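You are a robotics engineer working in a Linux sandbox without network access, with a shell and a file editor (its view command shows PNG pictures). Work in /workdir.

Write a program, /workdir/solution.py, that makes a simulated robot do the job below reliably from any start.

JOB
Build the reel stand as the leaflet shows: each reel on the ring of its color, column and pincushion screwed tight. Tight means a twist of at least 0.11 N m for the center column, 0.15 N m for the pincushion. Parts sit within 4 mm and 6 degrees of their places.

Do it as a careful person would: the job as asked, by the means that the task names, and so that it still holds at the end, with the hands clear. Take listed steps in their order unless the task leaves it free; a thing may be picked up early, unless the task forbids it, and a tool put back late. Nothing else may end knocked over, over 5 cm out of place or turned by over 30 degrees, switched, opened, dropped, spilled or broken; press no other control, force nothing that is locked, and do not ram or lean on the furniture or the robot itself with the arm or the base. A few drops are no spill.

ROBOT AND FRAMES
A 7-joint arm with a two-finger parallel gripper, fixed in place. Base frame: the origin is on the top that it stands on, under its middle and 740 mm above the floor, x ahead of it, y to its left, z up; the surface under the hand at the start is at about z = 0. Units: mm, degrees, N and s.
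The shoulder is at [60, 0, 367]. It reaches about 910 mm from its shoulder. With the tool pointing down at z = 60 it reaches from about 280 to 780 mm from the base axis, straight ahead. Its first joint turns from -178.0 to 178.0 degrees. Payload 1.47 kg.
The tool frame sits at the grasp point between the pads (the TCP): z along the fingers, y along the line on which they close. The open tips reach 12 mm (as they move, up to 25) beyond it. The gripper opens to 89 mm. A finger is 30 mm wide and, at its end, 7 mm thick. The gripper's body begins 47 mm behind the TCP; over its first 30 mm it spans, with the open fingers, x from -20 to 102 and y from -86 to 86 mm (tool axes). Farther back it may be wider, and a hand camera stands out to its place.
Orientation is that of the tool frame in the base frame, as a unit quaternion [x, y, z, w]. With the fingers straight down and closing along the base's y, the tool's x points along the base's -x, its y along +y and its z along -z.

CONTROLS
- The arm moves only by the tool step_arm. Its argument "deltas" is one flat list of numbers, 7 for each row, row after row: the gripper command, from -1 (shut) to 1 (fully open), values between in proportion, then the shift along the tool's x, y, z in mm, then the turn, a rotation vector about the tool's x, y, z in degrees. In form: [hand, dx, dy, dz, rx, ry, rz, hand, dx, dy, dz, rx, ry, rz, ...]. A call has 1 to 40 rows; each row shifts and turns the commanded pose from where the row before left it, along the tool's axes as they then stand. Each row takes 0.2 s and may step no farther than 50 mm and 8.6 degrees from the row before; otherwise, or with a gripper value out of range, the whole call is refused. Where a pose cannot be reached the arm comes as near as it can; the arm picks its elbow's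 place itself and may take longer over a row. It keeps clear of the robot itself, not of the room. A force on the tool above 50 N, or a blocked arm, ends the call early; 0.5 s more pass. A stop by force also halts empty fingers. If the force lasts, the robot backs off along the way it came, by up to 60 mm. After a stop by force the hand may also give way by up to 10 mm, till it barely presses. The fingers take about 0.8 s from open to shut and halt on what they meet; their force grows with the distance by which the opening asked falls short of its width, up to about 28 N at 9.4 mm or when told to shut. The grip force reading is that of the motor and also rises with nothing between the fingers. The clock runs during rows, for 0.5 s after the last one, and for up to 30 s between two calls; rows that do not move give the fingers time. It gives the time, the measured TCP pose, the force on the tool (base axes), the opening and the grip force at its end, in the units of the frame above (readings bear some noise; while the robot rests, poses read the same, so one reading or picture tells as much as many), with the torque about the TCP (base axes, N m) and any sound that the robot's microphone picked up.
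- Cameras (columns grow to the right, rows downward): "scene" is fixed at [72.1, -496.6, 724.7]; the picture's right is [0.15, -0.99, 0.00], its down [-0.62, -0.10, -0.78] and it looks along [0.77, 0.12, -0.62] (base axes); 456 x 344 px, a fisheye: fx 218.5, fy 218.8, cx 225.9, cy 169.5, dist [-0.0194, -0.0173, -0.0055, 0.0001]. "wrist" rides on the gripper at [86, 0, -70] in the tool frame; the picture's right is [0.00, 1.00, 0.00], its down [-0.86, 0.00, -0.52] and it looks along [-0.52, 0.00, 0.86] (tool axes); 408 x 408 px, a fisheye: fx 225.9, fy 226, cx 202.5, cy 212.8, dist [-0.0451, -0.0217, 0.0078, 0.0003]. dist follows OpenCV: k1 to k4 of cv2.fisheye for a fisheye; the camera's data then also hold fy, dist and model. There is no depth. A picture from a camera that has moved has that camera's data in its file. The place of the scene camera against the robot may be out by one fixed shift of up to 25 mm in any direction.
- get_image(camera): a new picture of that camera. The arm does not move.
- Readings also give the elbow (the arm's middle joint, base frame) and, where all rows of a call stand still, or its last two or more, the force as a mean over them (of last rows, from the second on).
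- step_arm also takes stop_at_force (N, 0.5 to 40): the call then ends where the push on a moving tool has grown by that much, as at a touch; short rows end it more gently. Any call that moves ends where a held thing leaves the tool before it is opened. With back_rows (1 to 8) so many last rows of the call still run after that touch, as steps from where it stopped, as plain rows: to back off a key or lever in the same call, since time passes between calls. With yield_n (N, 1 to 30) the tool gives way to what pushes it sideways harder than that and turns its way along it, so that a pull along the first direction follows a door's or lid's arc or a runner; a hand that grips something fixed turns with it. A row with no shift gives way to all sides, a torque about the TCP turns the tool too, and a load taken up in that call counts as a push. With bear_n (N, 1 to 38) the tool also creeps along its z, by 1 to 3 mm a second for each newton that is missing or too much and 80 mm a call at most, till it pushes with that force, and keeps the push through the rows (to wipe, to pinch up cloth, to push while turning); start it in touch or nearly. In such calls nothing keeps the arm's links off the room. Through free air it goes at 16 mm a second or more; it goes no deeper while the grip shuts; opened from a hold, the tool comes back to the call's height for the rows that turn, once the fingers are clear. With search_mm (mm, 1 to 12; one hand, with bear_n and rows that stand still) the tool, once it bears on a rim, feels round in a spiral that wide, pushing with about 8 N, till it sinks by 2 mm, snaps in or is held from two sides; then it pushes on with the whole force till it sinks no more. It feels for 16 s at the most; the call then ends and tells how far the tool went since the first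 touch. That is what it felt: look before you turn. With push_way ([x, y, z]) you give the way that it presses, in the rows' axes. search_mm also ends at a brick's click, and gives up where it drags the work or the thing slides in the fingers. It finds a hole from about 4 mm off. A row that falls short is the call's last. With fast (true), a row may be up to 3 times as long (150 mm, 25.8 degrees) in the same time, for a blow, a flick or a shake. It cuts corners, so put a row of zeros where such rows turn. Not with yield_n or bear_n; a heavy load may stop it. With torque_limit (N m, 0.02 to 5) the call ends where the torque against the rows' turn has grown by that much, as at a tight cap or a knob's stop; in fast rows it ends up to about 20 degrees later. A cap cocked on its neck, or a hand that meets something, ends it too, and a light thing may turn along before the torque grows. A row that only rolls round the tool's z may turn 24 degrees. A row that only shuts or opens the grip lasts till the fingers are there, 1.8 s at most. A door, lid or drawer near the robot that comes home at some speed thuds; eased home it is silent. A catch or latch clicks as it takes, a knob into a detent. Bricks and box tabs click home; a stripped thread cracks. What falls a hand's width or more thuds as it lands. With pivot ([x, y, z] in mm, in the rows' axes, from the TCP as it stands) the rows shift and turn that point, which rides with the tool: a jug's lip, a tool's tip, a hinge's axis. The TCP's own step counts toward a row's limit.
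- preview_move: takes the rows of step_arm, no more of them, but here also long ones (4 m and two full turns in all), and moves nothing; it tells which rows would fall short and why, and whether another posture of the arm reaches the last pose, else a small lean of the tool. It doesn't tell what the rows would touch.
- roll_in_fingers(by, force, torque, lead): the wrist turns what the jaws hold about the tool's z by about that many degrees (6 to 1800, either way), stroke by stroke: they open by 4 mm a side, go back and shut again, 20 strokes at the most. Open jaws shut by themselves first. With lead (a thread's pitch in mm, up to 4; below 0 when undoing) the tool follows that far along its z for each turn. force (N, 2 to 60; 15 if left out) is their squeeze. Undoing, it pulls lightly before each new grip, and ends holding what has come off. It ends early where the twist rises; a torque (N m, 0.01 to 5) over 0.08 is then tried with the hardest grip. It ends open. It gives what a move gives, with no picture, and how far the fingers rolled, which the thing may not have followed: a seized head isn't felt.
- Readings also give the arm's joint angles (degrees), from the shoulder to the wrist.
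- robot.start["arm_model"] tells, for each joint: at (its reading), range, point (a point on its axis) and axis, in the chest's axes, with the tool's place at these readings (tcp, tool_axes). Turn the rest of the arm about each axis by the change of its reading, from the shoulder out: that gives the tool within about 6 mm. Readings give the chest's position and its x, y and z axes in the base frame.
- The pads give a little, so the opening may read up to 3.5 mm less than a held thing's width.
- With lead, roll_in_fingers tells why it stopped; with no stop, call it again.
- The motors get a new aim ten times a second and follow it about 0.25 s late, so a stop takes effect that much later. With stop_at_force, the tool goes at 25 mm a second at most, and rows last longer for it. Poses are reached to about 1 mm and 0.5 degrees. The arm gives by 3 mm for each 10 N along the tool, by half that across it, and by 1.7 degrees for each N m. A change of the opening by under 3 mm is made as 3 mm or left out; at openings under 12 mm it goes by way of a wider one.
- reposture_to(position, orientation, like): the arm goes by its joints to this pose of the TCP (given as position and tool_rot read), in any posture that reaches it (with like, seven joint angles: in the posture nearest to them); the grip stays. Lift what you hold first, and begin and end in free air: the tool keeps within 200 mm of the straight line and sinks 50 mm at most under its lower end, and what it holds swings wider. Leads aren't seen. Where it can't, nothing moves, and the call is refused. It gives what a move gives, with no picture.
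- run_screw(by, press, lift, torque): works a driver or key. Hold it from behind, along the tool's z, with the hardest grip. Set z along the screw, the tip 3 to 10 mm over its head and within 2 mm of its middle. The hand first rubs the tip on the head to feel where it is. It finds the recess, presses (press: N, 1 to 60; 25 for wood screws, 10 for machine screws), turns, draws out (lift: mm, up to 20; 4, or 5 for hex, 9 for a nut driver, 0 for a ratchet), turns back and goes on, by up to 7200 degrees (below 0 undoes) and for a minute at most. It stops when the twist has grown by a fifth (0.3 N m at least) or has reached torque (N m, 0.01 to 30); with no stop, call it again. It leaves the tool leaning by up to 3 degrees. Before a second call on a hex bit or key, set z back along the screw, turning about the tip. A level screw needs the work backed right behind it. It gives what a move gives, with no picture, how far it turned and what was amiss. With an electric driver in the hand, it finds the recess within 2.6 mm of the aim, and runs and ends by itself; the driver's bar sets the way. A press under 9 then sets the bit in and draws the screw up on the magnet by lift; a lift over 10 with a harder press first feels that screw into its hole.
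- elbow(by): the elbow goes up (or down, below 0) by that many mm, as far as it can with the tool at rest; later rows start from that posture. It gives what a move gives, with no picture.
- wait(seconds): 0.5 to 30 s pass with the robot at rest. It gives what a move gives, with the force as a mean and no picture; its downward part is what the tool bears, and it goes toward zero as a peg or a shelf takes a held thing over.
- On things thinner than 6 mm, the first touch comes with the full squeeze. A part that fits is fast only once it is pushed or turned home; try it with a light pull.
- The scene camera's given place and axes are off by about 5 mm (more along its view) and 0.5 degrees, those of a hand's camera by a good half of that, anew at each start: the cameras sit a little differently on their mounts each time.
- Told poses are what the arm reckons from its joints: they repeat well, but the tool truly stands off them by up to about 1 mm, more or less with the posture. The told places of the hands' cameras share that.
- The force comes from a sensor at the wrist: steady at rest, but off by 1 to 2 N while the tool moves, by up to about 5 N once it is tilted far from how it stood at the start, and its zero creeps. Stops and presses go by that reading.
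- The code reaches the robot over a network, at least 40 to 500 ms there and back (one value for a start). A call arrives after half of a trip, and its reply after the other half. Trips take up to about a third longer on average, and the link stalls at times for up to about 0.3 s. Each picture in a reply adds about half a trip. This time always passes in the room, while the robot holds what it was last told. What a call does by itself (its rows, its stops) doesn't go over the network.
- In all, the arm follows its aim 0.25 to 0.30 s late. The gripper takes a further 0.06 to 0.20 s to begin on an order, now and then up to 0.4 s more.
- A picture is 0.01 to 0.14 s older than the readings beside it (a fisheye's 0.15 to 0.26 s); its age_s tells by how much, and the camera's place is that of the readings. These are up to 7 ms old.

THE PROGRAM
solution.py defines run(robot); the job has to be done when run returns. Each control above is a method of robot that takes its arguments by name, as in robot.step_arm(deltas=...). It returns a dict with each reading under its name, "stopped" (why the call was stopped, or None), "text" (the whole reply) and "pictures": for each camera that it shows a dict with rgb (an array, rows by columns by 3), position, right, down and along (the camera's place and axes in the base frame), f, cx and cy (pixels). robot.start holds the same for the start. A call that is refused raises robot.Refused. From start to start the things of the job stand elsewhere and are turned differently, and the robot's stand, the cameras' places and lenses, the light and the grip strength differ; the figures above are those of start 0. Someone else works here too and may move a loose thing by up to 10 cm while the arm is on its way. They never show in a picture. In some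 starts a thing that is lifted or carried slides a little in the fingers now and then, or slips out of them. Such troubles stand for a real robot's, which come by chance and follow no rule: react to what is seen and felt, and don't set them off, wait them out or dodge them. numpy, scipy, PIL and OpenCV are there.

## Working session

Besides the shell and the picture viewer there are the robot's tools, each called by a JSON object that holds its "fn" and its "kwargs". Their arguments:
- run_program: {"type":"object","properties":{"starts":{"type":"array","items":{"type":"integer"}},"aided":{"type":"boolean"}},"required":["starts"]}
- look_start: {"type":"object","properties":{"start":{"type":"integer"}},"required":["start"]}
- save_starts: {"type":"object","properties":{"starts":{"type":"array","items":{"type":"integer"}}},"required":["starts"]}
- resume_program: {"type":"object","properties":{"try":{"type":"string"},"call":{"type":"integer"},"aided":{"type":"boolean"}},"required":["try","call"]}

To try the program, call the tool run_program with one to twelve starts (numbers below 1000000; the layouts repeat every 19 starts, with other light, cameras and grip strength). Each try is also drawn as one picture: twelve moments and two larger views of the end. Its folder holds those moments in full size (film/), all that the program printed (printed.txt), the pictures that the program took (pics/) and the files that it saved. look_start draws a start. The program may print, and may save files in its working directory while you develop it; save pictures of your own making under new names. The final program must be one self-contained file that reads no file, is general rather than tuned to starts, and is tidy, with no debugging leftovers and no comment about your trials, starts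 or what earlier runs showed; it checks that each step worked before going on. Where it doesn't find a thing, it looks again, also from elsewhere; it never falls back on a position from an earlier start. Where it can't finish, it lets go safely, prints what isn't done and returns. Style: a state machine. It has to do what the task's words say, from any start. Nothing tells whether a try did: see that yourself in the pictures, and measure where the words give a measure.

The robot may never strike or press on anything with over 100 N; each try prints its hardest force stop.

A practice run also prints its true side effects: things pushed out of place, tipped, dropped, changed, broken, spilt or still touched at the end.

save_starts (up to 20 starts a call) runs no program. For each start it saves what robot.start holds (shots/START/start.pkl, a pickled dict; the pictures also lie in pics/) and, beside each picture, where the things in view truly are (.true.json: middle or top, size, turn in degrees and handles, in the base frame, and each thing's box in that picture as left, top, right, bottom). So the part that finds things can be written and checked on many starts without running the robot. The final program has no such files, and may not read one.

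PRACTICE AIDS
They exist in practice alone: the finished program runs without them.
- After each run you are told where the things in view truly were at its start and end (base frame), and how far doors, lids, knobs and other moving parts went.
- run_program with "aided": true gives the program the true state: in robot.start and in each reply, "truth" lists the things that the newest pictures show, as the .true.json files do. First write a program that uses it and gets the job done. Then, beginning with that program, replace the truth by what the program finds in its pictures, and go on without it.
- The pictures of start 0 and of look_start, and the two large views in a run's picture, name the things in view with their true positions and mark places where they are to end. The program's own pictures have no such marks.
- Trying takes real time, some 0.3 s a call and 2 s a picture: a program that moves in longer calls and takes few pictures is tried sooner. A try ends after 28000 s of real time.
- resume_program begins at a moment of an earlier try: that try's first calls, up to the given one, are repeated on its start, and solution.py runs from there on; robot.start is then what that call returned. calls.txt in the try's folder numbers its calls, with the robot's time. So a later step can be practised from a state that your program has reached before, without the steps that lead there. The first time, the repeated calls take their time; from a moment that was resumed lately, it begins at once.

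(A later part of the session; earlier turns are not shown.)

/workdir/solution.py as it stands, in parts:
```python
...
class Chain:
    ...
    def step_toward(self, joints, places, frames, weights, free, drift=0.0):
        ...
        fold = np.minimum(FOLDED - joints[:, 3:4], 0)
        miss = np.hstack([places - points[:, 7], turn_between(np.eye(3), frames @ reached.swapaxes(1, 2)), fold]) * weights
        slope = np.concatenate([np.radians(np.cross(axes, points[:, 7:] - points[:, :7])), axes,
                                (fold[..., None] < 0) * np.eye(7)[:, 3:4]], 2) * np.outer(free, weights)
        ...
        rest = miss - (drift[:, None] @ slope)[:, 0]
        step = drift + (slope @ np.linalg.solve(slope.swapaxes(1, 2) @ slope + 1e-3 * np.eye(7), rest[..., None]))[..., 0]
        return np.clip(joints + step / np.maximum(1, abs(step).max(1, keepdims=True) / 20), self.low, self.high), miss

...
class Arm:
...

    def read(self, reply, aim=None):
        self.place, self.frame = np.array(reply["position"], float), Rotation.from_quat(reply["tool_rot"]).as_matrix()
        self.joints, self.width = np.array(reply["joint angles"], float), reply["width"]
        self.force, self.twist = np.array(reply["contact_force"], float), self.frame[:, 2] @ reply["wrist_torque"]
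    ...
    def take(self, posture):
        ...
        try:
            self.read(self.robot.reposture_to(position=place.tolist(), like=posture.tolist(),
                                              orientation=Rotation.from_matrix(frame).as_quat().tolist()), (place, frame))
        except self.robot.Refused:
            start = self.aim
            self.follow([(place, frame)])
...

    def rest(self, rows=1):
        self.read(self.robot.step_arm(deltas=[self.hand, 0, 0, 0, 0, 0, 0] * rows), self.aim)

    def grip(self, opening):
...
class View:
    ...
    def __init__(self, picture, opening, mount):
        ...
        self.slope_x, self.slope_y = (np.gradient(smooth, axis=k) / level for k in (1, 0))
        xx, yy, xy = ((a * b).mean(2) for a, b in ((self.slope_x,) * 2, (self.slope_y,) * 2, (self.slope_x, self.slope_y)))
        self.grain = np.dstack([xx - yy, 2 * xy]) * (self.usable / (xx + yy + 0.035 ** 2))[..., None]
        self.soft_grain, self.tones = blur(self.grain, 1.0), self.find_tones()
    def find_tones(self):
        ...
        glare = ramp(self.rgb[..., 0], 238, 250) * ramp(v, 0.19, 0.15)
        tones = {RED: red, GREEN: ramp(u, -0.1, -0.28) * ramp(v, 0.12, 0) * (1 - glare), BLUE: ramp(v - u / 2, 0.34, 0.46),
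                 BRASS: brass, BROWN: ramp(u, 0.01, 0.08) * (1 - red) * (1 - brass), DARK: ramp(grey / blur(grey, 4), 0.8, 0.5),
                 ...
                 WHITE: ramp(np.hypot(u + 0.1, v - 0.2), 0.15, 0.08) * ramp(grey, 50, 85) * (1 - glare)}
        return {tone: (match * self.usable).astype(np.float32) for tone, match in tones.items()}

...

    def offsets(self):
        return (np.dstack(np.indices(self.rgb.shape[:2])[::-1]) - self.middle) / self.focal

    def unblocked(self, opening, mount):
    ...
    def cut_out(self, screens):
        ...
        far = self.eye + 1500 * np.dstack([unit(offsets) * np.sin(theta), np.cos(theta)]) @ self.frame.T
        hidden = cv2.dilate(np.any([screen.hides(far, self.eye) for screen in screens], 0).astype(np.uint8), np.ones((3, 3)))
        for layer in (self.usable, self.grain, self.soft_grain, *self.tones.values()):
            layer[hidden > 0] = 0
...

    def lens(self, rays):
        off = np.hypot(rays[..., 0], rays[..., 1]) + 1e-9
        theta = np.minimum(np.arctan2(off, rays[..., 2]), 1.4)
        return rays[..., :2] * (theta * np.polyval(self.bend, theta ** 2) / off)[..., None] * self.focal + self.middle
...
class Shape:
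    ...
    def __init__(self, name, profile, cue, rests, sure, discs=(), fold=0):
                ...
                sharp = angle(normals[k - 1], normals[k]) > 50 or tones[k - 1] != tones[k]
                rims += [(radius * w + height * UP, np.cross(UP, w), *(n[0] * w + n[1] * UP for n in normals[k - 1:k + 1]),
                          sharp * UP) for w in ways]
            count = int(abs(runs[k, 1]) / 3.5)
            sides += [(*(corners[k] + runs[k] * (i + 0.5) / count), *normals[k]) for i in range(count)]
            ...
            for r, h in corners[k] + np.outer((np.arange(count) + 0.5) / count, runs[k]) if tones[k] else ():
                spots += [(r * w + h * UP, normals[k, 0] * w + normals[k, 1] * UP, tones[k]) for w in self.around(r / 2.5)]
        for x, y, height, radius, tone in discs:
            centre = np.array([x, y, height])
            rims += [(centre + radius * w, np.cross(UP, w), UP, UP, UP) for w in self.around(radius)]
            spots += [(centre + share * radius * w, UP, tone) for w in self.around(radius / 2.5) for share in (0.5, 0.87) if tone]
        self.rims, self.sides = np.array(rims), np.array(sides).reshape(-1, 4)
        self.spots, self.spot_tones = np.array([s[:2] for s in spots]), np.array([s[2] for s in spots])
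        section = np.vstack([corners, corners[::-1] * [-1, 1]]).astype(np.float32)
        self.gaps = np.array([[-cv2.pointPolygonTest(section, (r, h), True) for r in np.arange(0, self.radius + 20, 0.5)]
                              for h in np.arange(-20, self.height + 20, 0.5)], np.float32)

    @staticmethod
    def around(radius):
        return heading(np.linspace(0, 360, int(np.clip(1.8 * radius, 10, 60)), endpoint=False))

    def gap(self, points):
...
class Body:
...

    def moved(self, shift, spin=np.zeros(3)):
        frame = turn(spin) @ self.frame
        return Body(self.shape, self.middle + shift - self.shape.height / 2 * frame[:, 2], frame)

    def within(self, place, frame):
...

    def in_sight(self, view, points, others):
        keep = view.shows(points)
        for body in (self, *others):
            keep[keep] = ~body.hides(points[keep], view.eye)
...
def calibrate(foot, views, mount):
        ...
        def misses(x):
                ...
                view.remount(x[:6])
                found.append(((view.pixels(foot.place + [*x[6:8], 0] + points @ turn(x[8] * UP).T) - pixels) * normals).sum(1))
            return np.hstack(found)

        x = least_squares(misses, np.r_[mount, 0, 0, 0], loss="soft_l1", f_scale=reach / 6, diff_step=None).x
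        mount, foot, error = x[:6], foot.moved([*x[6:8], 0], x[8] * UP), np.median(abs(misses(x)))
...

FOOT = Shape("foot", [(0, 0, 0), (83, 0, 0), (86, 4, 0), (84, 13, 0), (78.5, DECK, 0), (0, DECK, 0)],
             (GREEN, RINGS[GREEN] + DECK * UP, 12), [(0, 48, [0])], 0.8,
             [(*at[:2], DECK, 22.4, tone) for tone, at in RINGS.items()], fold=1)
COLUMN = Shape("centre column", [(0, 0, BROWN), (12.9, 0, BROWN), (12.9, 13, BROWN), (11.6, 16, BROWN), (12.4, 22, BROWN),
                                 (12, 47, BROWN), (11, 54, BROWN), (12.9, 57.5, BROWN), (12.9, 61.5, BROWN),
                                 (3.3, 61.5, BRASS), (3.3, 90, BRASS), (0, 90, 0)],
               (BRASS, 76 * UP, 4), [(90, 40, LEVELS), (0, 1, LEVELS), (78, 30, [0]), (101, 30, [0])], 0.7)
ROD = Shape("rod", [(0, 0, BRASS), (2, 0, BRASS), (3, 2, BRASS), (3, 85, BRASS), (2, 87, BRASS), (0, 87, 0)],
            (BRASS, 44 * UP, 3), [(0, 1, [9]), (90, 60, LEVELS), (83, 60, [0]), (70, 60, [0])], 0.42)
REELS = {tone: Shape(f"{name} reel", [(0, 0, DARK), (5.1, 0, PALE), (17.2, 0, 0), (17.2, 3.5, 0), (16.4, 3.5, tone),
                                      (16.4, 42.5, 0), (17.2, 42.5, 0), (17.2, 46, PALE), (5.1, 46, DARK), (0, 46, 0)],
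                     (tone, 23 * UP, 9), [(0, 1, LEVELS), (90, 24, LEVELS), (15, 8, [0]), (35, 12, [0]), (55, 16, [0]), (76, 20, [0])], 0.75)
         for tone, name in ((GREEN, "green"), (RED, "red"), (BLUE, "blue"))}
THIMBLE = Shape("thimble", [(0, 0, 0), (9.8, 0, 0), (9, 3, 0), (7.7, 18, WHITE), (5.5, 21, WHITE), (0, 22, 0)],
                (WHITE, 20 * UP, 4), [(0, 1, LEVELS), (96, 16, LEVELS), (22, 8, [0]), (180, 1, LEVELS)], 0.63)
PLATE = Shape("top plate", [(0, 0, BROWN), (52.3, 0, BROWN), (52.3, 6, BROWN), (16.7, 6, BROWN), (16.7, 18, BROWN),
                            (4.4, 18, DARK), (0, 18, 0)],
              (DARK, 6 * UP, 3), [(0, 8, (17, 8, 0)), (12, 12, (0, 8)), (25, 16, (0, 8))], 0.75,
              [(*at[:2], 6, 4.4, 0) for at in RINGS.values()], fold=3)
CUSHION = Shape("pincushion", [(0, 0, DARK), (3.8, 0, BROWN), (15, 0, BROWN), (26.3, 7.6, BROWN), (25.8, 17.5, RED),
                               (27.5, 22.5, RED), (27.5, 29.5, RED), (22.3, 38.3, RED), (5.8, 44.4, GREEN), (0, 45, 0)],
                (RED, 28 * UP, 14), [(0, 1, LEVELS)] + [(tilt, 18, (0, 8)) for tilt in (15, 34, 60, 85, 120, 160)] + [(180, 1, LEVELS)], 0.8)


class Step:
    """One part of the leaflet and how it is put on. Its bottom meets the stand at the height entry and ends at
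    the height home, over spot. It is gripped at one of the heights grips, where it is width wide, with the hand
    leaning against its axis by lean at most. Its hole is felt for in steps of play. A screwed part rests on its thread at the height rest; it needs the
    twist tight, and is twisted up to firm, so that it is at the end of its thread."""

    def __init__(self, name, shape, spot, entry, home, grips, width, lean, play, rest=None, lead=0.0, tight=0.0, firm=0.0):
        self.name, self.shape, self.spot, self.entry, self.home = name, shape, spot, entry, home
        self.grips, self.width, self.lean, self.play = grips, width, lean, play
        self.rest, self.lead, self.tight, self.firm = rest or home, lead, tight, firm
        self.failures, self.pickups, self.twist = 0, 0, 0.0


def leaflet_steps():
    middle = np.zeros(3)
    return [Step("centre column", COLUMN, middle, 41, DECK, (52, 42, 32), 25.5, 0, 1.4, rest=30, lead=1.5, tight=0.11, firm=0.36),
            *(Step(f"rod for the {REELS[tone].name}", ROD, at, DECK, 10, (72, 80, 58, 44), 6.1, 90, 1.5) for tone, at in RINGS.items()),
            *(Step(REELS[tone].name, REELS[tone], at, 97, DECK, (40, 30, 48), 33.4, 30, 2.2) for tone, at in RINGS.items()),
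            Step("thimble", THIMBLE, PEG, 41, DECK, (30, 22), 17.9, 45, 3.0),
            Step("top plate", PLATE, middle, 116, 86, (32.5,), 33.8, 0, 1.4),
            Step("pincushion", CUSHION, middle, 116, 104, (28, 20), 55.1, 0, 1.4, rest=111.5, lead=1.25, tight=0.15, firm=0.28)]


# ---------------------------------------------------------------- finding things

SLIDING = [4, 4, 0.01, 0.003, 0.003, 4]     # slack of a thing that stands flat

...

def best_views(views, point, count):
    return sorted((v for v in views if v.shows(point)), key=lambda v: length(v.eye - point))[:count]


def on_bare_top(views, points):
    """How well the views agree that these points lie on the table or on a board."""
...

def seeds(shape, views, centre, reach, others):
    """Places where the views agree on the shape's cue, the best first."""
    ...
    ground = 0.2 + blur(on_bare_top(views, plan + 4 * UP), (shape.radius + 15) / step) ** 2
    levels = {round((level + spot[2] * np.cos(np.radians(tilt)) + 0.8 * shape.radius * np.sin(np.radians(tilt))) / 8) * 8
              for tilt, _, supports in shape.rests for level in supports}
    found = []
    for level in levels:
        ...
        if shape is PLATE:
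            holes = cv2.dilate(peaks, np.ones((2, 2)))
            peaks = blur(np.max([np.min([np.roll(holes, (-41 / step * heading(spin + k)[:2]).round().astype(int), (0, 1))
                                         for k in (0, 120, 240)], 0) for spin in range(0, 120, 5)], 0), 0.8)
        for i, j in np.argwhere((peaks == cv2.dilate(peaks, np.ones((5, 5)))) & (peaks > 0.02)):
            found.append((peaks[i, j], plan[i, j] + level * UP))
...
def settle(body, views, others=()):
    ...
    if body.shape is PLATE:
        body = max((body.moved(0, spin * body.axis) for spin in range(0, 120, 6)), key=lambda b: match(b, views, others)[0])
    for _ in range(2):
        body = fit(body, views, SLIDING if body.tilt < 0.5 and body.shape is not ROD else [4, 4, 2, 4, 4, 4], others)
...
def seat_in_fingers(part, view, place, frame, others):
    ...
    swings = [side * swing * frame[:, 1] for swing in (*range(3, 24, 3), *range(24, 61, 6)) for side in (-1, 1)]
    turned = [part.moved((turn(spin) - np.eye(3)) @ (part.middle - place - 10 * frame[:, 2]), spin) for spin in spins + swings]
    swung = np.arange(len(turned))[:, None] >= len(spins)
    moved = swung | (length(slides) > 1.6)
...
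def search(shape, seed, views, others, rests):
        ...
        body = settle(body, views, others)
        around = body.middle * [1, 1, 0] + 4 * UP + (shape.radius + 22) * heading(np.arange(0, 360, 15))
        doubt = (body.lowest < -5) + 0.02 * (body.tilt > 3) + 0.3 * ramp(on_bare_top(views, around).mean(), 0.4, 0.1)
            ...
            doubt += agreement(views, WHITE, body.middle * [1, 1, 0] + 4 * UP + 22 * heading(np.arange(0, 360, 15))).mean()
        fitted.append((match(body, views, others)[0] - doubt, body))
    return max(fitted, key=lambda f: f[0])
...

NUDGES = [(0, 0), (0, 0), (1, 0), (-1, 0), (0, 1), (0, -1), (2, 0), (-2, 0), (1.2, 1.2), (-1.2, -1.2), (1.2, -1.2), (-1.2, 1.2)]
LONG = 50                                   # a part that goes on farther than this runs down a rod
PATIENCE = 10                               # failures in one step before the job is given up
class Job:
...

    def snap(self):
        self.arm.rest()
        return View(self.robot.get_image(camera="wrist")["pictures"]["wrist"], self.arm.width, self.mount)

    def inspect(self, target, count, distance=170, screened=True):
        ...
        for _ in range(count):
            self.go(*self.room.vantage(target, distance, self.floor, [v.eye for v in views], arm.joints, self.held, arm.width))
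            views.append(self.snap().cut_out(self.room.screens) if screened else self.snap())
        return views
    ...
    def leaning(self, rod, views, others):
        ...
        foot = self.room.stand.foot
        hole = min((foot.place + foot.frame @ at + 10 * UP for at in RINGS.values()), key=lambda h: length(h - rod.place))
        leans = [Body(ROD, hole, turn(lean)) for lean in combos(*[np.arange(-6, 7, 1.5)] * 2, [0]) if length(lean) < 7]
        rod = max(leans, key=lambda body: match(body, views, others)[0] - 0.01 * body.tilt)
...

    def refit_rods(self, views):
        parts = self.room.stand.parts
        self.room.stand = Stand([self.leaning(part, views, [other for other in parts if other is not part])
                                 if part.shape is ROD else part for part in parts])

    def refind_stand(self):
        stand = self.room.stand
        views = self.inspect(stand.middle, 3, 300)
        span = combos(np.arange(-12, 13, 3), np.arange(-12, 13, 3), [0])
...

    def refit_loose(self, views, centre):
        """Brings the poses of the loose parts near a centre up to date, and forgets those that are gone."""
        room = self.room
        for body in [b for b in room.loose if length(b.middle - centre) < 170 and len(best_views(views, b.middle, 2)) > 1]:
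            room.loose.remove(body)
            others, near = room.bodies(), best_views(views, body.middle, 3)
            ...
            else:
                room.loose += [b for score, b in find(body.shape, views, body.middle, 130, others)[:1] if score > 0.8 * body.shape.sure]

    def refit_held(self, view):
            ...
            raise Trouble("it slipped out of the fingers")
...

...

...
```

```bash
cd /workdir && cat tmp/ed.py && cat dev/replay.py && cat dev/s.sh && ls -d runs/* 2>/dev/null | tail -5; ls
```

```text
import sys
def sub(f,a,b,n=1):
    p='/workdir/'+(f if '/' in f else 'src/'+f.removesuffix('.py')+'.py'); s=open(p).read()
    assert s.count(a)>=1,('missing',f,a[:60]); assert n==0 or s.count(a)==n,('count',s.count(a),a[:60])
    open(p,'w').write(s.replace(a,b))
def between(f,a,z,b):
    p='/workdir/'+(f if '/' in f else 'src/'+f.removesuffix('.py')+'.py'); s=open(p).read()
    i=s.index(a); j=s.index(z,i+len(a)); open(p,'w').write(s[:i]+b+s[j:])
"""replay(run) runs the current source on the recorded replies; stop=call number raises Stop and returns the job."""
import sys,os,glob,pickle; os.environ['REPLAY']='1'
sys.path.insert(0,'/workdir/dev'); from mont import mont
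exec(''.join(open(f).read() for f in sorted(glob.glob('/workdir/src/*.py'))+['/workdir/dev/hook.py']))
exec(open('/workdir/dev/data.py').read().split("def draw")[1].split("NAMES")[0].join(["def draw",""]))
class Stop(BaseException): pass
class Fake:
    class Refused(Exception): pass
    def __init__(s,run,stop=10**9):
        s.start,s.rec=pickle.load(open(glob.glob(f'/workdir/runs/{run}*/rec.pkl')[0],'rb')); s.k=0; s.n=0; s.stop=stop
    def __getattr__(s,name):
        def call(**k):
            if s.n>=s.stop or s.k>=len(s.rec) or s.rec[s.k][0]!=name: raise Stop(f'{s.n} {name}')
            r=s.rec[s.k][1]; s.k+=1
            if isinstance(r,str): raise s.Refused(r)
            s.n+=1
            if r.get('pictures'): r=dict(r,pictures={c:dict(p,rgb=cv2.imdecode(p['rgb'],1)) for c,p in r['pictures'].items()})
            return r
        return call
def replay(run,stop=10**9):
    job=Dev(Spy(Fake(run,stop)))
    try: job.run()
    except Stop as e: _print('stopped at',e)
    return job
def pictures(run):
    """call number -> (picture, width, place, frame, truth)"""
    f=Fake(run); out={}; n=0; last=f.start
    for name,r in f.rec:
        if isinstance(r,str): continue
        n+=1
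        if 'width' in r: last=r
        if r.get('pictures'):
            p=r['pictures']['wrist']; out[n]=(dict(p,rgb=cv2.imdecode(p['rgb'],1)),last['width'],np.array(last['position']),Rotation.from_quat(last['tool_rot']).as_matrix(),r.get('truth'))
    return out
def mount_of(run):
    return np.array(eval([l for l in open(glob.glob(f'/workdir/runs/{run}*/log.txt')[0]) if 'mount' in l][-1].split('mount')[1].split(']')[0]+']'))
#!/bin/sh
# short view of a run's log
for r in "$@"; do for f in /workdir/runs/$r*/log.txt; do echo "== $f" | cut -d/ -f4
grep -E "^##|Trace|Error|cpu|heard|sound|purpose [12]|passed its|blocked|leav" $f | grep -v "mouth.*above -\?[0-3]\.[0-9]*$" | sed 's/ mm and / /; s/ degrees off//; s/: in place,/ ok/; s/rod for the/rod/; s/^## //; s/  */ /g; s/ ok [0-2]\.[0-9] [0-2]\.[0-9]/ ok/; s/tightened with //; s/^ *held.*purpose/P/' | cut -c1-90 | uniq -c | sed 's/^ *1 //; s/^ *//' | tr '\n' ';'; echo; done; done
runs/034_start74
runs/034_start75
runs/034_start76
runs/034_start77
runs/035_start73
build.sh
dev
pics
runs
shots
solution.py
src
start0
tmp
```

```bash
cd /workdir && awk 'length>120{print FILENAME":"FNR": "length}' src/*.py | tr '\n' ' '; diff -r src tmp/src_034 | head -60
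```

```text
src/b_arm.py:31: 123 src/b_arm.py:36: 122 src/b_arm.py:134: 122 src/c_view.py:38: 123 src/c_view.py:52: 123 src/c_view.py:53: 128 src/c_view.py:56: 137 src/c_view.py:80: 125 src/d_shape.py:21: 123 src/d_shape.py:27: 123 src/d_shape.py:31: 130 src/d_shape.py:35: 121 src/d_shape.py:181: 127 src/e_parts.py:11: 122 src/e_parts.py:19: 141 src/e_parts.py:29: 141 src/e_parts.py:35: 152 src/e_parts.py:38: 123 src/e_parts.py:47: 130 src/e_parts.py:48: 136 src/e_parts.py:49: 124 src/e_parts.py:52: 128 src/f_find.py:61: 121 src/f_find.py:69: 121 src/f_find.py:83: 124 src/f_find.py:95: 127 src/f_find.py:132: 123 src/g_room.py:45: 127 src/g_room.py:65: 121 src/g_room.py:144: 128 src/g_room.py:171: 137 src/g_room.py:184: 121 src/g_room.py:230: 127 src/g_room.py:243: 132 src/g_room.py:259: 129 src/g_room.py:296: 137 src/g_room.py:302: 128 src/g_room.py:318: 134 src/g_room.py:325: 140 src/g_room.py:334: 124 src/g_room.py:344: 131 src/g_room.py:354: 123 src/g_room.py:361: 122 src/h_job.py:3: 128 src/h_job.py:69: 127 src/h_job.py:85: 122 src/h_job.py:109: 123 src/h_job.py:116: 136 src/h_job.py:123: 122 src/h_job.py:159: 124 src/h_job.py:202: 123 src/h_job.py:206: 130 src/h_job.py:217: 124 src/h_job.py:227: 125 src/h_job.py:254: 123 src/h_job.py:273: 125 src/h_job.py:286: 148 src/h_job.py:335: 124 src/h_job.py:380: 129 src/h_job.py:405: 128 src/h_job.py:406: 130 src/h_job.py:479: 128 
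```

```bash
cd /workdir/tmp && cp -r ../src src_pre_tidy && cat > e_tidy.py <<'EOF'
from ed import *
# ---- arm
sub('b_arm','''        miss = np.hstack([places - points[:, 7], turn_between(np.eye(3), frames @ reached.swapaxes(1, 2)), fold]) * weights
''','''        spin = turn_between(np.eye(3), frames @ reached.swapaxes(1, 2))
        miss = np.hstack([places - points[:, 7], spin, fold]) * weights
''')
sub('b_arm','''        step = drift + (slope @ np.linalg.solve(slope.swapaxes(1, 2) @ slope + 1e-3 * np.eye(7), rest[..., None]))[..., 0]
''','''        damped = slope.swapaxes(1, 2) @ slope + 1e-3 * np.eye(7)
        step = drift + (slope @ np.linalg.solve(damped, rest[..., None]))[..., 0]
''')
sub('b_arm','''        try:
            self.read(self.robot.reposture_to(position=place.tolist(), like=posture.tolist(),
                                              orientation=Rotation.from_matrix(frame).as_quat().tolist()), (place, frame))
''','''        orientation = Rotation.from_matrix(frame).as_quat().tolist()
        try:
            reply = self.robot.reposture_to(position=place.tolist(), orientation=orientation, like=posture.tolist())
            self.read(reply, (place, frame))
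''')
sub('b_arm','''    def read(self, reply, aim=None):
''','''    def read(self, reply, aim=None):
        """Takes over the readings of a reply. The aim is kept if the tool has come close to it."""
''')
sub('b_arm','''    def rest(self, rows=1):
''','''    def rest(self, rows=1):
        """Stands still for some rows."""
''')
# ---- view
sub('c_view','''        xx, yy, xy = ((a * b).mean(2) for a, b in ((self.slope_x,) * 2, (self.slope_y,) * 2, (self.slope_x, self.slope_y)))
''','''        xx, yy, xy = (p.mean(2) for p in (self.slope_x ** 2, self.slope_y ** 2, self.slope_x * self.slope_y))
''')
between('c_view','''        tones = {RED: red''','''        return {tone:''','''        off_white = np.hypot(u + 0.1, v - 0.2)
        paper = np.maximum(ramp(off_white, 0.15, 0.1), ramp(self.rgb[..., 2], 220, 235)) * ramp(blue, -0.12, 0)
        tones = {RED: red, BRASS: brass, PAPER: paper,
                 GREEN: ramp(u, -0.1, -0.28) * ramp(v, 0.12, 0) * (1 - glare),
                 BLUE: ramp(v - u / 2, 0.34, 0.46),
                 BROWN: ramp(u, 0.01, 0.08) * (1 - red) * (1 - brass),
                 DARK: ramp(grey / blur(grey, 4), 0.8, 0.5),
                 PALE: np.maximum(ramp(np.hypot(u - 0.07, (v + 0.1) / 1.6), 0.17, 0.09), glare),
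                 TABLE: np.maximum(ramp(np.hypot(u, v / 1.4), 0.12, 0.08), glare),
                 WHITE: ramp(off_white, 0.15, 0.08) * ramp(grey, 50, 85) * (1 - glare)}
''')
sub('c_view','''        hidden = cv2.dilate(np.any([screen.hides(far, self.eye) for screen in screens], 0).astype(np.uint8), np.ones((3, 3)))
''','''        hidden = np.any([screen.hides(far, self.eye) for screen in screens], 0)
        hidden = cv2.dilate(hidden.astype(np.uint8), np.ones((3, 3)))
''')
sub('c_view','''    def offsets(self):
''','''    def offsets(self):
        """For each pixel, its offset from the middle of the picture in focal lengths."""
''')
sub('c_view','''    def lens(self, rays):
''','''    def lens(self, rays):
        """The pixels of rays that are given in the camera's axes."""
''')
# ---- shape
sub('d_shape','''                rims += [(radius * w + height * UP, np.cross(UP, w), *(n[0] * w + n[1] * UP for n in normals[k - 1:k + 1]),
                          sharp * UP) for w in ways]
''','''                rims += [(radius * w + height * UP, np.cross(UP, w),
                          *(n[0] * w + n[1] * UP for n in normals[k - 1:k + 1]), sharp * UP) for w in ways]
''')
sub('d_shape','''                spots += [(r * w + h * UP, normals[k, 0] * w + normals[k, 1] * UP, tones[k]) for w in self.around(r / 2.5)]
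''','''                spots += [(r * w + h * UP, normals[k, 0] * w + normals[k, 1] * UP, tones[k])
                          for w in self.around(r / 2.5)]
''')
sub('d_shape','''            spots += [(centre + share * radius * w, UP, tone) for w in self.around(radius / 2.5) for share in (0.5, 0.87) if tone]
''','''            spots += [(centre + share * radius * w, UP, tone)
                      for w in self.around(radius / 2.5) for share in (0.5, 0.87) if tone]
''')
sub('d_shape','''        self.gaps = np.array([[-cv2.pointPolygonTest(section, (r, h), True) for r in np.arange(0, self.radius + 20, 0.5)]
                              for h in np.arange(-20, self.height + 20, 0.5)], np.float32)
''','''        radii, heights = np.arange(0, self.radius + 20, 0.5), np.arange(-20, self.height + 20, 0.5)
        self.gaps = np.float32([[-cv2.pointPolygonTest(section, (r, h), True) for r in radii] for h in heights])
''')
sub('d_shape','''                found.append(((view.pixels(foot.place + [*x[6:8], 0] + points @ turn(x[8] * UP).T) - pixels) * normals).sum(1))
''','''                expected = view.pixels(foot.place + [*x[6:8], 0] + points @ turn(x[8] * UP).T)
                found.append(((expected - pixels) * normals).sum(1))
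''')
sub('d_shape',', diff_step=None)',')')
sub('d_shape','''    def moved(self, shift, spin=np.zeros(3)):
        frame = turn(spin) @ self.frame
''','''    def moved(self, shift, spin=np.zeros(3)):
        """This body shifted, and turned about its middle."""
        frame = turn(spin) @ self.frame
''')
sub('d_shape','''    def in_sight(self, view, points, others):
''','''    def in_sight(self, view, points, others):
        """Which points a view shows, with this body and the others in the way."""
''')
sub('d_shape','''    def around(radius):
''','''    def around(radius):
        """Level directions, the more the wider the circle."""
''')
# ---- parts
between('e_parts','''FOOT = Shape(''','''def leaflet_steps''','''FOOT = Shape("foot", [(0, 0, 0), (83, 0, 0), (86, 4, 0), (84, 13, 0), (78.5, DECK, 0), (0, DECK, 0)],
             cue=(GREEN, RINGS[GREEN] + DECK * UP, 12), rests=[(0, 48, [0])], sure=0.8,
             discs=[(*at[:2], DECK, 22.4, tone) for tone, at in RINGS.items()], fold=1)
COLUMN = Shape("centre column",
               [(0, 0, BROWN), (12.9, 0, BROWN), (12.9, 13, BROWN), (11.6, 16, BROWN), (12.4, 22, BROWN),
                (12, 47, BROWN), (11, 54, BROWN), (12.9, 57.5, BROWN), (12.9, 61.5, BROWN),
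                (3.3, 61.5, BRASS), (3.3, 90, BRASS), (0, 90, 0)],
               cue=(BRASS, 76 * UP, 4), sure=0.7,
               rests=[(90, 40, LEVELS), (0, 1, LEVELS), (78, 30, [0]), (101, 30, [0])])
ROD = Shape("rod", [(0, 0, BRASS), (2, 0, BRASS), (3, 2, BRASS), (3, 85, BRASS), (2, 87, BRASS), (0, 87, 0)],
            cue=(BRASS, 44 * UP, 3), sure=0.42,
            rests=[(0, 1, [9]), (90, 60, LEVELS), (83, 60, [0]), (70, 60, [0])])
REELS = {tone: Shape(f"{name} reel",
                     [(0, 0, DARK), (5.1, 0, PALE), (17.2, 0, 0), (17.2, 3.5, 0), (16.4, 3.5, tone),
                      (16.4, 42.5, 0), (17.2, 42.5, 0), (17.2, 46, PALE), (5.1, 46, DARK), (0, 46, 0)],
                     cue=(tone, 23 * UP, 9), sure=0.75,
                     rests=[(0, 1, LEVELS), (90, 24, LEVELS),
                            (15, 8, [0]), (35, 12, [0]), (55, 16, [0]), (76, 20, [0])])
         for tone, name in ((GREEN, "green"), (RED, "red"), (BLUE, "blue"))}
THIMBLE = Shape("thimble", [(0, 0, 0), (9.8, 0, 0), (9, 3, 0), (7.7, 18, WHITE), (5.5, 21, WHITE), (0, 22, 0)],
                cue=(WHITE, 20 * UP, 4), sure=0.63,
                rests=[(0, 1, LEVELS), (96, 16, LEVELS), (22, 8, [0]), (180, 1, LEVELS)])
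PLATE = Shape("top plate",
              [(0, 0, BROWN), (52.3, 0, BROWN), (52.3, 6, BROWN), (16.7, 6, BROWN), (16.7, 18, BROWN),
               (4.4, 18, DARK), (0, 18, 0)],
              cue=(DARK, 6 * UP, 3), sure=0.75,
              rests=[(0, 8, (17, 8, 0)), (12, 12, (0, 8)), (25, 16, (0, 8))],
              discs=[(*at[:2], 6, 4.4, 0) for at in RINGS.values()], fold=3)
CUSHION = Shape("pincushion",
                [(0, 0, DARK), (3.8, 0, BROWN), (15, 0, BROWN), (26.3, 7.6, BROWN), (25.8, 17.5, RED),
                 (27.5, 22.5, RED), (27.5, 29.5, RED), (22.3, 38.3, RED), (5.8, 44.4, GREEN), (0, 45, 0)],
                cue=(RED, 28 * UP, 14), sure=0.8,
                rests=[(0, 1, LEVELS), *((tilt, 18, (0, 8)) for tilt in (15, 34, 60, 85, 120, 160)), (180, 1, LEVELS)])


class Step:
    """One part of the leaflet and how it is put on.

    Its bottom meets the stand at the height entry and ends at the height home, over spot. It is gripped at one
    of the heights grips, where it is width wide, with the hand leaning against its axis by lean at most. Its
    hole is felt for in steps of play. A screwed part rests on its thread at the height rest. It needs the twist
    tight, and is twisted up to firm, so that it is at the end of its thread."""

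    def __init__(self, name, shape, spot, entry, home, grips, width, lean, play,
                 rest=None, lead=0.0, tight=0.0, firm=0.0):
        self.name, self.shape, self.spot, self.entry, self.home = name, shape, spot, entry, home
        self.grips, self.width, self.lean, self.play = grips, width, lean, play
        self.rest, self.lead, self.tight, self.firm = rest or home, lead, tight, firm
        self.failures, self.pickups, self.twist = 0, 0, 0.0


''')
between('e_parts','''def leaflet_steps''','''firm=0.28)]''','''def leaflet_steps():
    """The steps in the order of the leaflet."""
    middle = np.zeros(3)
    return [Step("centre column", COLUMN, middle, entry=41, home=DECK, grips=(52, 42, 32), width=25.5, lean=0,
                 play=1.4, rest=30, lead=1.5, tight=0.11, firm=0.36),
            *(Step(f"rod for the {REELS[tone].name}", ROD, at, entry=DECK, home=10, grips=(72, 80, 58, 44), width=6.1,
                   lean=90, play=1.5) for tone, at in RINGS.items()),
            *(Step(REELS[tone].name, REELS[tone], at, entry=97, home=DECK, grips=(40, 30, 48), width=33.4,
                   lean=30, play=2.2) for tone, at in RINGS.items()),
            Step("thimble", THIMBLE, PEG, entry=41, home=DECK, grips=(30, 22), width=17.9, lean=45, play=3.0),
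            Step("top plate", PLATE, middle, entry=116, home=86, grips=(32.5,), width=33.8, lean=0, play=1.4),
            Step("pincushion", CUSHION, middle, entry=116, home=104, grips=(28, 20), width=55.1, lean=0,
                 play=1.4, rest=111.5, lead=1.25, tight=0.15, ''')
# ---- find
sub('f_find','''    levels = {round((level + spot[2] * np.cos(np.radians(tilt)) + 0.8 * shape.radius * np.sin(np.radians(tilt))) / 8) * 8
              for tilt, _, supports in shape.rests for level in supports}
''','''    levels = {round((level + heading(tilt) @ [spot[2], 0.8 * shape.radius, 0]) / 8) * 8
              for tilt, _, supports in shape.rests for level in supports}
''')
sub('f_find','''            holes = cv2.dilate(peaks, np.ones((2, 2)))
            peaks = blur(np.max([np.min([np.roll(holes, (-41 / step * heading(spin + k)[:2]).round().astype(int), (0, 1))
                                         for k in (0, 120, 240)], 0) for spin in range(0, 120, 5)], 0), 0.8)
''','''            peaks = amid_three(peaks, 41 / step)
''')
sub('f_find','''def seeds(''','''def amid_three(peaks, radius):
    """How well each cell of a grid lies in the middle of three peaks that are evenly spaced on a circle."""
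    peaks = cv2.dilate(peaks, np.ones((2, 2)))
    shifts = (-radius * heading(np.arange(0, 360, 5))[:, :2]).round().astype(int)
    rolled = np.array([np.roll(peaks, shift, (0, 1)) for shift in shifts])
    return blur(rolled.reshape(3, -1, *peaks.shape).min(0).max(0), 0.8)


def seeds(''')
sub('f_find','''        body = max((body.moved(0, spin * body.axis) for spin in range(0, 120, 6)), key=lambda b: match(b, views, others)[0])
''','''        turned = [body.moved(0, spin * body.axis) for spin in range(0, 120, 6)]
        body = max(turned, key=lambda b: match(b, views, others)[0])
''')
sub('f_find','''    turned = [part.moved((turn(spin) - np.eye(3)) @ (part.middle - place - 10 * frame[:, 2]), spin) for spin in spins + swings]
''','''    lever = part.middle - place - 10 * frame[:, 2]
    turned = [part.moved((turn(spin) - np.eye(3)) @ lever, spin) for spin in spins + swings]
''')
between('f_find','''        around = body.middle * [1, 1, 0] + 4 * UP + (shape''','''        fitted.append''','''        below, ring = body.middle * [1, 1, 0] + 4 * UP, heading(np.arange(0, 360, 15))
        bare = on_bare_top(views, below + (shape.radius + 22) * ring).mean()
        doubt = (body.lowest < -5) + 0.02 * (body.tilt > 3) + 0.3 * ramp(bare, 0.4, 0.1)
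        if shape is THIMBLE:
            doubt += agreement(views, WHITE, below + 22 * ring).mean()
''')
sub('f_find','''def best_views(views, point, count):
''','''def best_views(views, point, count):
    """The nearest views that show a point."""
''')
# ---- room
sub('g_room','''class Box:
    def''','''class Box:
    """A block, given by its middle, half of its sides, and its axes."""

    def''')
between('g_room','PLINTH = Box','\n\n\ndef lookout','''PLINTH = Box([-1, 41, 84], [140, 173, 17])      # the slab that is part of the arm's base
MAST = Box([-100, 165, 500], [40, 40, 410])     # the pole on that slab''')
sub('g_room','''        corners = self.middle + (self.half * [[-1, -1, -1], [-1, 1, -1], [-1, 1, 1], [-1, -1, 1], [-1, -1, -1]]) @ self.frame.T
''','''        signs = [[-1, -1, -1], [-1, 1, -1], [-1, 1, 1], [-1, -1, 1], [-1, -1, -1]]
        corners = self.middle + (self.half * signs) @ self.frame.T
''')
sub('g_room','''        found.append((score[i, j], plan[middle, middle] + turn(yaw * UP) @ [8 * (i - middle), 8 * (j - middle), 0], yaw))
''','''        edge = plan[middle, middle] + turn(yaw * UP) @ [8 * (i - middle), 8 * (j - middle), 0]
        found.append((score[i, j], edge, yaw))
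''')
sub('g_room','''        """The distance of the forearm and the wrist from the table and the things on it, and of the whole arm from the mast."""
''','''        """How far forearm and wrist keep from the table and the things on it, and the whole arm from the mast."""
''')
sub('g_room','''            cost += np.interp(length(places - place), [10, 25, 70, 80], [8, 4, 4, 0]) * ramp(length(turn_between(frame, frames)), 30, 10)
''','''            alike = ramp(length(turn_between(frame, frames)), 30, 10)
            cost += alike * np.interp(length(places - place), [10, 25, 70, 80], [8, 4, 4, 0])
''')
sub('g_room','''        cost += abs(leans) / 30 + (more + back) / 60 + sum(5 * ramp(angle(ways, target - eye), 45, 0) for eye in earlier)
''','''        repeats = sum(5 * ramp(angle(ways, target - eye), 45, 0) for eye in earlier)
        cost += abs(leans) / 30 + (more + back) / 60 + repeats
''')
sub('g_room','''            yaws, leans, heights = combos(np.arange(0, 360, 10), sorted(range(-widest, widest + 1, 15), key=abs), step.grips).T
''','''            leans = sorted(range(-widest, widest + 1, 15), key=abs)
            yaws, leans, heights = combos(np.arange(0, 360, 10), leans, step.grips).T
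''')
sub('g_room','''        cost += abs(leans) / 25 + angle(frames[:, :, 2], -UP) / 45 + 0.2 * ranks + 2 * ramp(cover, 22, 4) + 3 * abs(frames[:, 2, 1])
''','''        cost += (abs(leans) / 25 + angle(frames[:, :, 2], -UP) / 45 + 0.2 * ranks + 2 * ramp(cover, 22, 4)
                 + 3 * abs(frames[:, 2, 1]))
''')
sub('g_room','''                found.append(Grasp(cost[k] + 2.5 * ramp(gap, 12, 1) + (opening < step.width + 9), leans[k], places[k], frames[k],
                                   joints[k], opening, held.within(places[k], frames[k])))
''','''                total = cost[k] + 2.5 * ramp(gap, 12, 1) + (opening < step.width + 9)
                found.append(Grasp(total, leans[k], places[k], frames[k], joints[k], opening, held))
''')
sub('g_room','''        """Ways to take a body, the best first: cost, lean, pose, joints, opening and the way to lift it."""''','''        """Ways to take a body, the best first."""''')
sub('g_room','''        return [self.home(step).moved((step.rest - step.home) * UP, spin * UP) for spin in range(0, 360, 120 if step.shape.fold else 10)]
''','''        spins = range(0, 360, 120 if step.shape.fold else 10)
        return [self.home(step).moved((step.rest - step.home) * UP, spin * UP) for spin in spins]
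''')
sub('g_room','''        cost = length(spots - near) / 400 + 3 * ramp(room, 110, 30) + 1.5 * ramp((spots - self.leaflet.front) @ inward, -60, 20)
''','''        cost = length(spots - near) / 400 + 3 * ramp(room, 110, 30)
        cost += 1.5 * ramp((spots - self.leaflet.front) @ inward, -60, 20)
''')
sub('g_room','''            part = min((held.carried(place, tool_frame(0, lean)) for lean in range(-70, 71, 2)), key=lambda body: abs(body.tilt - 86))
''','''            leaned = [held.carried(place, tool_frame(0, lean)) for lean in range(-70, 71, 2)]
            part = min(leaned, key=lambda body: abs(body.tilt - 86))
''')
sub('g_room','''        purposes = [(FIT, 0, step.lean), (STAND_UP, again, 50 if body.shape is not ROD else -1), (SHIFT, again + 2 + 4 * step.pickups, 180)]
''','''        purposes = [(FIT, 0, step.lean), (STAND_UP, again, 50 if body.shape is not ROD else -1),
                    (SHIFT, again + 2 + 4 * step.pickups, 180)]
''')
sub('g_room','''                best = min(best, (cost + self.placings(grasp.held, step.width, goals, now, body)[0], grasp, purpose, shift),
                           key=lambda plan: plan[0])
''','''                cost += self.placings(grasp.held, step.width, goals, now, body)[0]
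                best = min(best, (cost, grasp, purpose, shift), key=lambda plan: plan[0])
''')
sub('g_room','''        which, yaws, leans, sides = combos(range(len(crests)), np.arange(0, 360, 20), (0, -20, 20, -40, 40, -60, 60), (0, -4, 4)).T
''','''        which, yaws, leans, sides = combos(range(len(crests)), np.arange(0, 360, 20),
                                           (0, -20, 20, -40, 40, -60, 60), (0, -4, 4)).T
''')
sub('g_room','''        """The press and the shift that best drag a body into the open. One that lies rolls by half of a sideways shift."""
''','''        """The press and the shift that best drag a body into the open.
        A body that lies rolls by half of a sideways shift."""
''')
sub('g_room','''        room += 50 * ramp(length((rims - SHOULDER)[..., :2]), 100, 240) - self.ground.height(rims) * 4 / body.shape.radius
''','''        room += 50 * ramp(length((rims - SHOULDER)[..., :2]), 100, 240)
        room -= self.ground.height(rims) * 4 / body.shape.radius
''')
s=open('/workdir/src/g_room.py').read()
s=s[:s.index('class Grasp:')]
s=s.replace('''class Room:''','''class Grasp:
    """A pose of the hand at a body. Lean is the angle between the two, held the body in the tool frame."""

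    def __init__(self, cost, lean, place, frame, joints, opening, body):
        self.cost, self.lean, self.place, self.frame = cost, lean, place, frame
        self.joints, self.opening, self.held = joints, opening, body.within(place, frame)


class Room:''')
open('/workdir/src/g_room.py','w').write(s)
sub('g_room','''def posed(points, places, frames):
''','''def posed(points, places, frames):
    """Points of the tool frame in the base frame, for each pose of the hand."""
''')
sub('g_room','''    def bodies(self, skip=None):
''','''    def bodies(self, skip=None):
        """The parts, on the stand or loose."""
''')
sub('g_room','''    def things(self, skip=None):
''','''    def things(self, skip=None):
        """All that the arm has to keep clear of."""
''')
# ---- job
sub('h_job','''NUDGES = [(0, 0), (0, 0), (1, 0), (-1, 0), (0, 1), (0, -1), (2, 0), (-2, 0), (1.2, 1.2), (-1.2, -1.2), (1.2, -1.2), (-1.2, 1.2)]
''','''NUDGES = [(0, 0), (0, 0), (1, 0), (-1, 0), (0, 1), (0, -1), (2, 0), (-2, 0),       # where a hole is felt for
          (1.2, 1.2), (-1.2, -1.2), (1.2, -1.2), (-1.2, 1.2)]
HAUNTS = [(0, -230), (0, 230), (0, 0), (-200, -300), (-200, 300), (0, 480), (0, -480), (220, 200), (-250, 0)]
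''')
sub('h_job','''HAUNTS = [(0, -230), (0, 230), (0, 0), (-200, -300), (-200, 300), (0, 480), (0, -480), (220, 200), (-250, 0)]
''','''AROUND = [(0, -230), (0, 230), (0, 0), (-200, -300), (-200, 300),                  # where a part is looked for,
          (0, 480), (0, -480), (220, 200), (-250, 0)]                              # in the foot's frame
''')
sub('h_job','''        self.haunts = [foot.place + foot.frame @ [x, y, 0] for x, y in
                       ((0, -230), (0, 230), (0, 0), (-200, -300), (-200, 300), (0, 480), (0, -480), (220, 200), (-250, 0))]
        self.blanks = []
''','''        self.haunts, self.blanks = [foot.place + foot.frame @ [x, y, 0] for x, y in AROUND], []
''')
sub('h_job','''    def begin_step(self):
''','''    def begin_step(self):
        """Starts the search for the part of the next step afresh."""
''')
sub('h_job','''            self.go(*self.room.vantage(target, distance, self.floor, [v.eye for v in views], arm.joints, self.held, arm.width))
''','''            earlier = [view.eye for view in views]
            self.go(*self.room.vantage(target, distance, self.floor, earlier, arm.joints, self.held, arm.width))
''')
sub('h_job','''        hole = min((foot.place + foot.frame @ at + 10 * UP for at in RINGS.values()), key=lambda h: length(h - rod.place))
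''','''        holes = [foot.place + foot.frame @ at + 10 * UP for at in RINGS.values()]
        hole = min(holes, key=lambda hole: length(hole - rod.place))
''')
between('h_job','''        for body in [b for b in room.loose if length(b.middle - centre) < 170''','''            room.loose.remove(body)''','''        for body in [b for b in room.loose if length(b.middle - centre) < 170 and shown_twice(views, b.middle)]:
''')
sub('h_job','''                room.loose += [b for score, b in find(body.shape, views, body.middle, 130, others)[:1] if score > 0.8 * body.shape.sure]
''','''                self.look_around(body, views)
''')
sub('h_job','''    def refit_loose(self''','''    def look_around(self, body, views):
        """Notes a part as loose if the views show it near the place where it was missed."""
        for score, found in find(body.shape, views, body.middle, 130, self.room.bodies())[:1]:
            if score > 0.8 * body.shape.sure:
                self.room.loose.append(found)

    def refit_loose(self''')
sub('h_job','''            room.loose += [body for score, body in find(step.shape, views, seat.middle, 130, room.bodies())[:1]
                           if score > 0.8 * step.shape.sure]
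''','''            self.look_around(seat, views)
''')
sub('f_find','''def on_bare_top(''','''def shown_twice(views, point):
    return len(best_views(views, point, 2)) > 1


def on_bare_top(''')
sub('h_job','len(best_views(self.views, foot.top, 2)) > 1','shown_twice(self.views, foot.top)')
sub('h_job','len(best_views(self.views, leaflet.front, 2)) > 1','shown_twice(self.views, leaflet.front)')
sub('h_job','''        part = seat_in_fingers(self.held.carried(arm.place, arm.frame), view, arm.place, arm.frame, self.room.stand.parts)
''','''        part = seat_in_fingers(self.in_hand(), view, arm.place, arm.frame, self.room.stand.parts)
''')
sub('h_job','''    def refit_held(self, view):''','''    def in_hand(self):
        """The held part where it now is."""
        return self.held.carried(self.arm.place, self.arm.frame)

    def refit_held(self, view):''')
sub('h_job','self.held.carried(arm.place, arm.frame)','self.in_hand()',0)
sub('h_job','''            arm.swing([lookout(a) for a in np.linspace(arm.joints[0], yaw, int(abs(yaw - arm.joints[0]) / 32) + 2)[1:]])
''','''            legs = int(abs(yaw - arm.joints[0]) / 32) + 1
            arm.swing([lookout(a) for a in np.linspace(arm.joints[0], yaw, legs + 1)[1:]])
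''')
sub('h_job','''                        yaws = [a for a in yaws if abs((SHOULDER + 400 * heading(a) - foot.place) @ foot.frame[:, 1]) < 570]
''','''                        across = foot.frame[:, 1]
                        yaws = [a for a in yaws if abs((SHOULDER + 400 * heading(a) - foot.place) @ across) < 570]
''')
sub('h_job','''            room.loose += [body for k, (score, body) in enumerate(found)
                           if score > 0.65 * shape.sure and (k < wanted or shape is THIMBLE and score > found[0][0] - 0.1)]
''','''            for k, (score, body) in enumerate(found):
                close_second = shape is THIMBLE and score > found[0][0] - 0.1
                if score > 0.65 * shape.sure and (k < wanted or close_second):
                    room.loose.append(body)
''')
sub('h_job','''            room.rack = Box(rods.mean(0) * [1, 1, 0] + 16 * UP, [min(length(row), 100) / 2 + 28, 14, 16], turn(bearing(row) * UP))
''','''            half = [min(length(row), 100) / 2 + 28, 14, 16]
            room.rack = Box(rods.mean(0) * [1, 1, 0] + 16 * UP, half, turn(bearing(row) * UP))
''')
sub('h_job','''        guess = min(guesses, key=lambda body: (far := length(body.middle - room.stand.middle)) + 9 * body.tilt * (far > 100))
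''','''        distances = [length(body.middle - room.stand.middle) for body in guesses]
        guess = guesses[np.argmin([far + 9 * body.tilt * (far > 100) for body, far in zip(guesses, distances)])]
''')
sub('h_job','''        room.loose += [body for score, body in find(shape, views, centre, 300, room.bodies(), 2)
                       if score > 0.65 * shape.sure and all(length(body.middle - blank) > 20 for blank in self.blanks)][:1]
''','''        for score, body in find(shape, views, centre, 300, room.bodies(), 2):
            if score > 0.65 * shape.sure and all(length(body.middle - blank) > 20 for blank in self.blanks):
                room.loose.append(body)
                break
''')
sub('h_job','''        if match(seen, [view], others)[0] < 0.5 * step.shape.sure / (1 + step.failures) or length(place - grasp.place) > 3.5:
''','''        enough = 0.5 * step.shape.sure / (1 + step.failures)
        if match(seen, [view], others)[0] < enough or length(place - grasp.place) > 3.5:
''')
sub('h_job','''        held = grasp.held.carried(place, grasp.frame).within(arm.place, arm.frame)
        self.held = held.moved(-held.middle * [0, 1, 0], unit(np.cross(held.axis, held.axis * [1, 0, 1])) * angle(held.axis, held.axis * [1, 0, 1]))
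''','''        self.held = between_pads(grasp.held.carried(place, grasp.frame).within(arm.place, arm.frame))
''')
sub('g_room','''def posed(''','''def between_pads(held):
    """A body (tool frame) as the closing fingers leave it: centred between the pads and flat against them."""
    flat = held.axis * [1, 0, 1]
    return held.moved(-held.middle * [0, 1, 0], unit(np.cross(held.axis, flat)) * angle(held.axis, flat))


def posed(''')
sub('h_job','''        """A rod that has slid along its length looks much the same, so its end is felt for on the foot, beside its hole."""
''','''        """A rod that has slid along its length looks much the same, so its end is felt for beside its hole."""
''')
sub('h_job','''            place, twisted = self.hold_at(turned, 2.5 * heading(137 * k) if legs else mouth + 0.2 * min(k, 4) * heading(137 * k))
''','''            way = heading(137 * k)
            place, twisted = self.hold_at(turned, 2.5 * way if legs else mouth + 0.2 * min(k, 4) * way)
''')
sub('h_job','''            goal, mouth = self.line_up(seat, step.entry + 12, step.play * (nudge[0] * np.cross(UP, across) + nudge[1] * across))
            if angle(self.held.axis, taken) > 15 or step.lead and (angle(self.held.axis, -UP) > 4 or abs(self.held.place[0]) > 3):
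''','''            offset = step.play * (nudge[0] * np.cross(UP, across) + nudge[1] * across)
            goal, mouth = self.line_up(seat, step.entry + 12, offset)
            off_axis = angle(self.held.axis, -UP) > 4 or abs(self.held.place[0]) > 3
            if angle(self.held.axis, taken) > 15 or step.lead and off_axis:
''')
sub('h_job','''        if match(part, views, room.stand.parts)[0] < max(0.7 * step.shape.sure, 0.33) or length(off[:2]) > 3.8 or part.tilt > 8:
''','''        shows = match(part, views, room.stand.parts)[0] >= max(0.7 * step.shape.sure, 0.33)
        if not shows or length(off[:2]) > 3.8 or part.tilt > 8:
''')
sub('h_job','''    def snap(self):
''','''    def snap(self):
        """A view from where the hand is, once it is at rest."""
''')
sub('h_job','''    def refit_rods(self, views):
''','''    def refit_rods(self, views):
        """Brings the lean of the rods in the foot up to date."""
''')
sub('h_job','''    def refind_stand(self):
''','''    def refind_stand(self):
        """Finds the stand again after it was moved."""
''')
sub('h_job','''    def let_go(self):
''','''    def let_go(self):
        """Opens the fingers and draws them back."""
''')
sub('h_job','''    def park(self):
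''','''    def park(self):
        """Takes the hand up and clear of the things."""
''')
import glob
F=sorted(glob.glob('/workdir/src/*.py'))
for f in F:
    s=open(f).read().rstrip('\n')+'\n'+('\n\n' if f!=F[-1] else ''); open(f,'w').write(s)
EOF
python3 e_tidy.py && cd .. && awk 'length>120{print FILENAME":"FNR": "$0}' src/*.py; ./build.sh final; wc -l solution.py
```

```text
1819 solution.py
```

```bash
cd /workdir && cat > tmp/t60.py <<'EOF'
import sys,os,pickle
src=sys.argv[1]; run=sys.argv[2]
code=open('/workdir/dev/replay.py').read().replace("/workdir/src/",src+"/").replace("s.k+=1\n","s.k+=1; ARGS.append((name,k))\n")
ARGS=[]
exec(code)
replay(run)
pickle.dump((ARGS,LINES),open(sys.argv[3],'wb'))
EOF
export OMP_NUM_THREADS=1 OPENBLAS_NUM_THREADS=1
(python3 tmp/t60.py /workdir/tmp/src_pre_tidy 034_start75 tmp/a.pkl & python3 tmp/t60.py /workdir/src 034_start75 tmp/b.pkl; wait)
python3 - <<'EOF'
import pickle,numpy as np,ast,collections
a,la=pickle.load(open('/workdir/tmp/a.pkl','rb')); b,lb=pickle.load(open('/workdir/tmp/b.pkl','rb'))
print(len(a),len(b),len(la),len(lb))
m=0
for (n,k),(n2,k2) in zip(a,b):
    assert n==n2 and set(k)==set(k2)
    for key in k:
        if not isinstance(k[key],str): m=max(m,np.abs(np.array(k[key],float)-np.array(k2[key],float)).max())
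print('max diff',m, 'log diffs',sum(x!=y for x,y in zip(la,lb)))
t=ast.parse(open('/workdir/solution.py').read())
loads=collections.Counter(n.id for n in ast.walk(t) if isinstance(n,ast.Name) and isinstance(n.ctx,ast.Load))+collections.Counter(n.attr for n in ast.walk(t) if isinstance(n,ast.Attribute) and isinstance(n.ctx,ast.Load))
for n in ast.walk(t):
    if isinstance(n,(ast.FunctionDef,ast.ClassDef)) and not loads[n.name] and not n.name.startswith('__'): print('unused def',n.name)
    if isinstance(n,ast.Attribute) and isinstance(n.ctx,ast.Store) and not loads[n.attr]: print('unused attr',n.attr)
    if isinstance(n,ast.FunctionDef):
        L={x.id for x in ast.walk(n) if isinstance(x,ast.Name) and isinstance(x.ctx,ast.Load)}
        for x in ast.walk(n):
            if isinstance(x,ast.Name) and isinstance(x.ctx,ast.Store) and x.id not in L and x.id!='_': print('unused local',n.name,x.id)
            if isinstance(x,ast.arg) and x.arg not in L and x.arg!='self': print('unused arg',n.name,x.arg)
for n in t.body:
    if isinstance(n,ast.Assign):
        for x in ast.walk(n):
            if isinstance(x,ast.Name) and isinstance(x.ctx,ast.Store) and not loads[x.id]: print('unused global',x.id)
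EOF
```

```text
Traceback (most recent call last):
  File "/workdir/tmp/t60.py", line 6, in <module>
    replay(run)
    ~~~~~~^^^^^
  File "<string>", line 21, in replay
  File "<string>", line 10, in __init__
IndexError: list index out of range
Traceback (most recent call last):
  File "/workdir/tmp/t60.py", line 6, in <module>
    replay(run)
    ~~~~~~^^^^^
  File "<string>", line 21, in replay
  File "<string>", line 10, in __init__
IndexError: list index out of range
Traceback (most recent call last):
  File "<stdin>", line 2, in <module>
FileNotFoundError: [Errno 2] No such file or directory: '/workdir/tmp/a.pkl'
```

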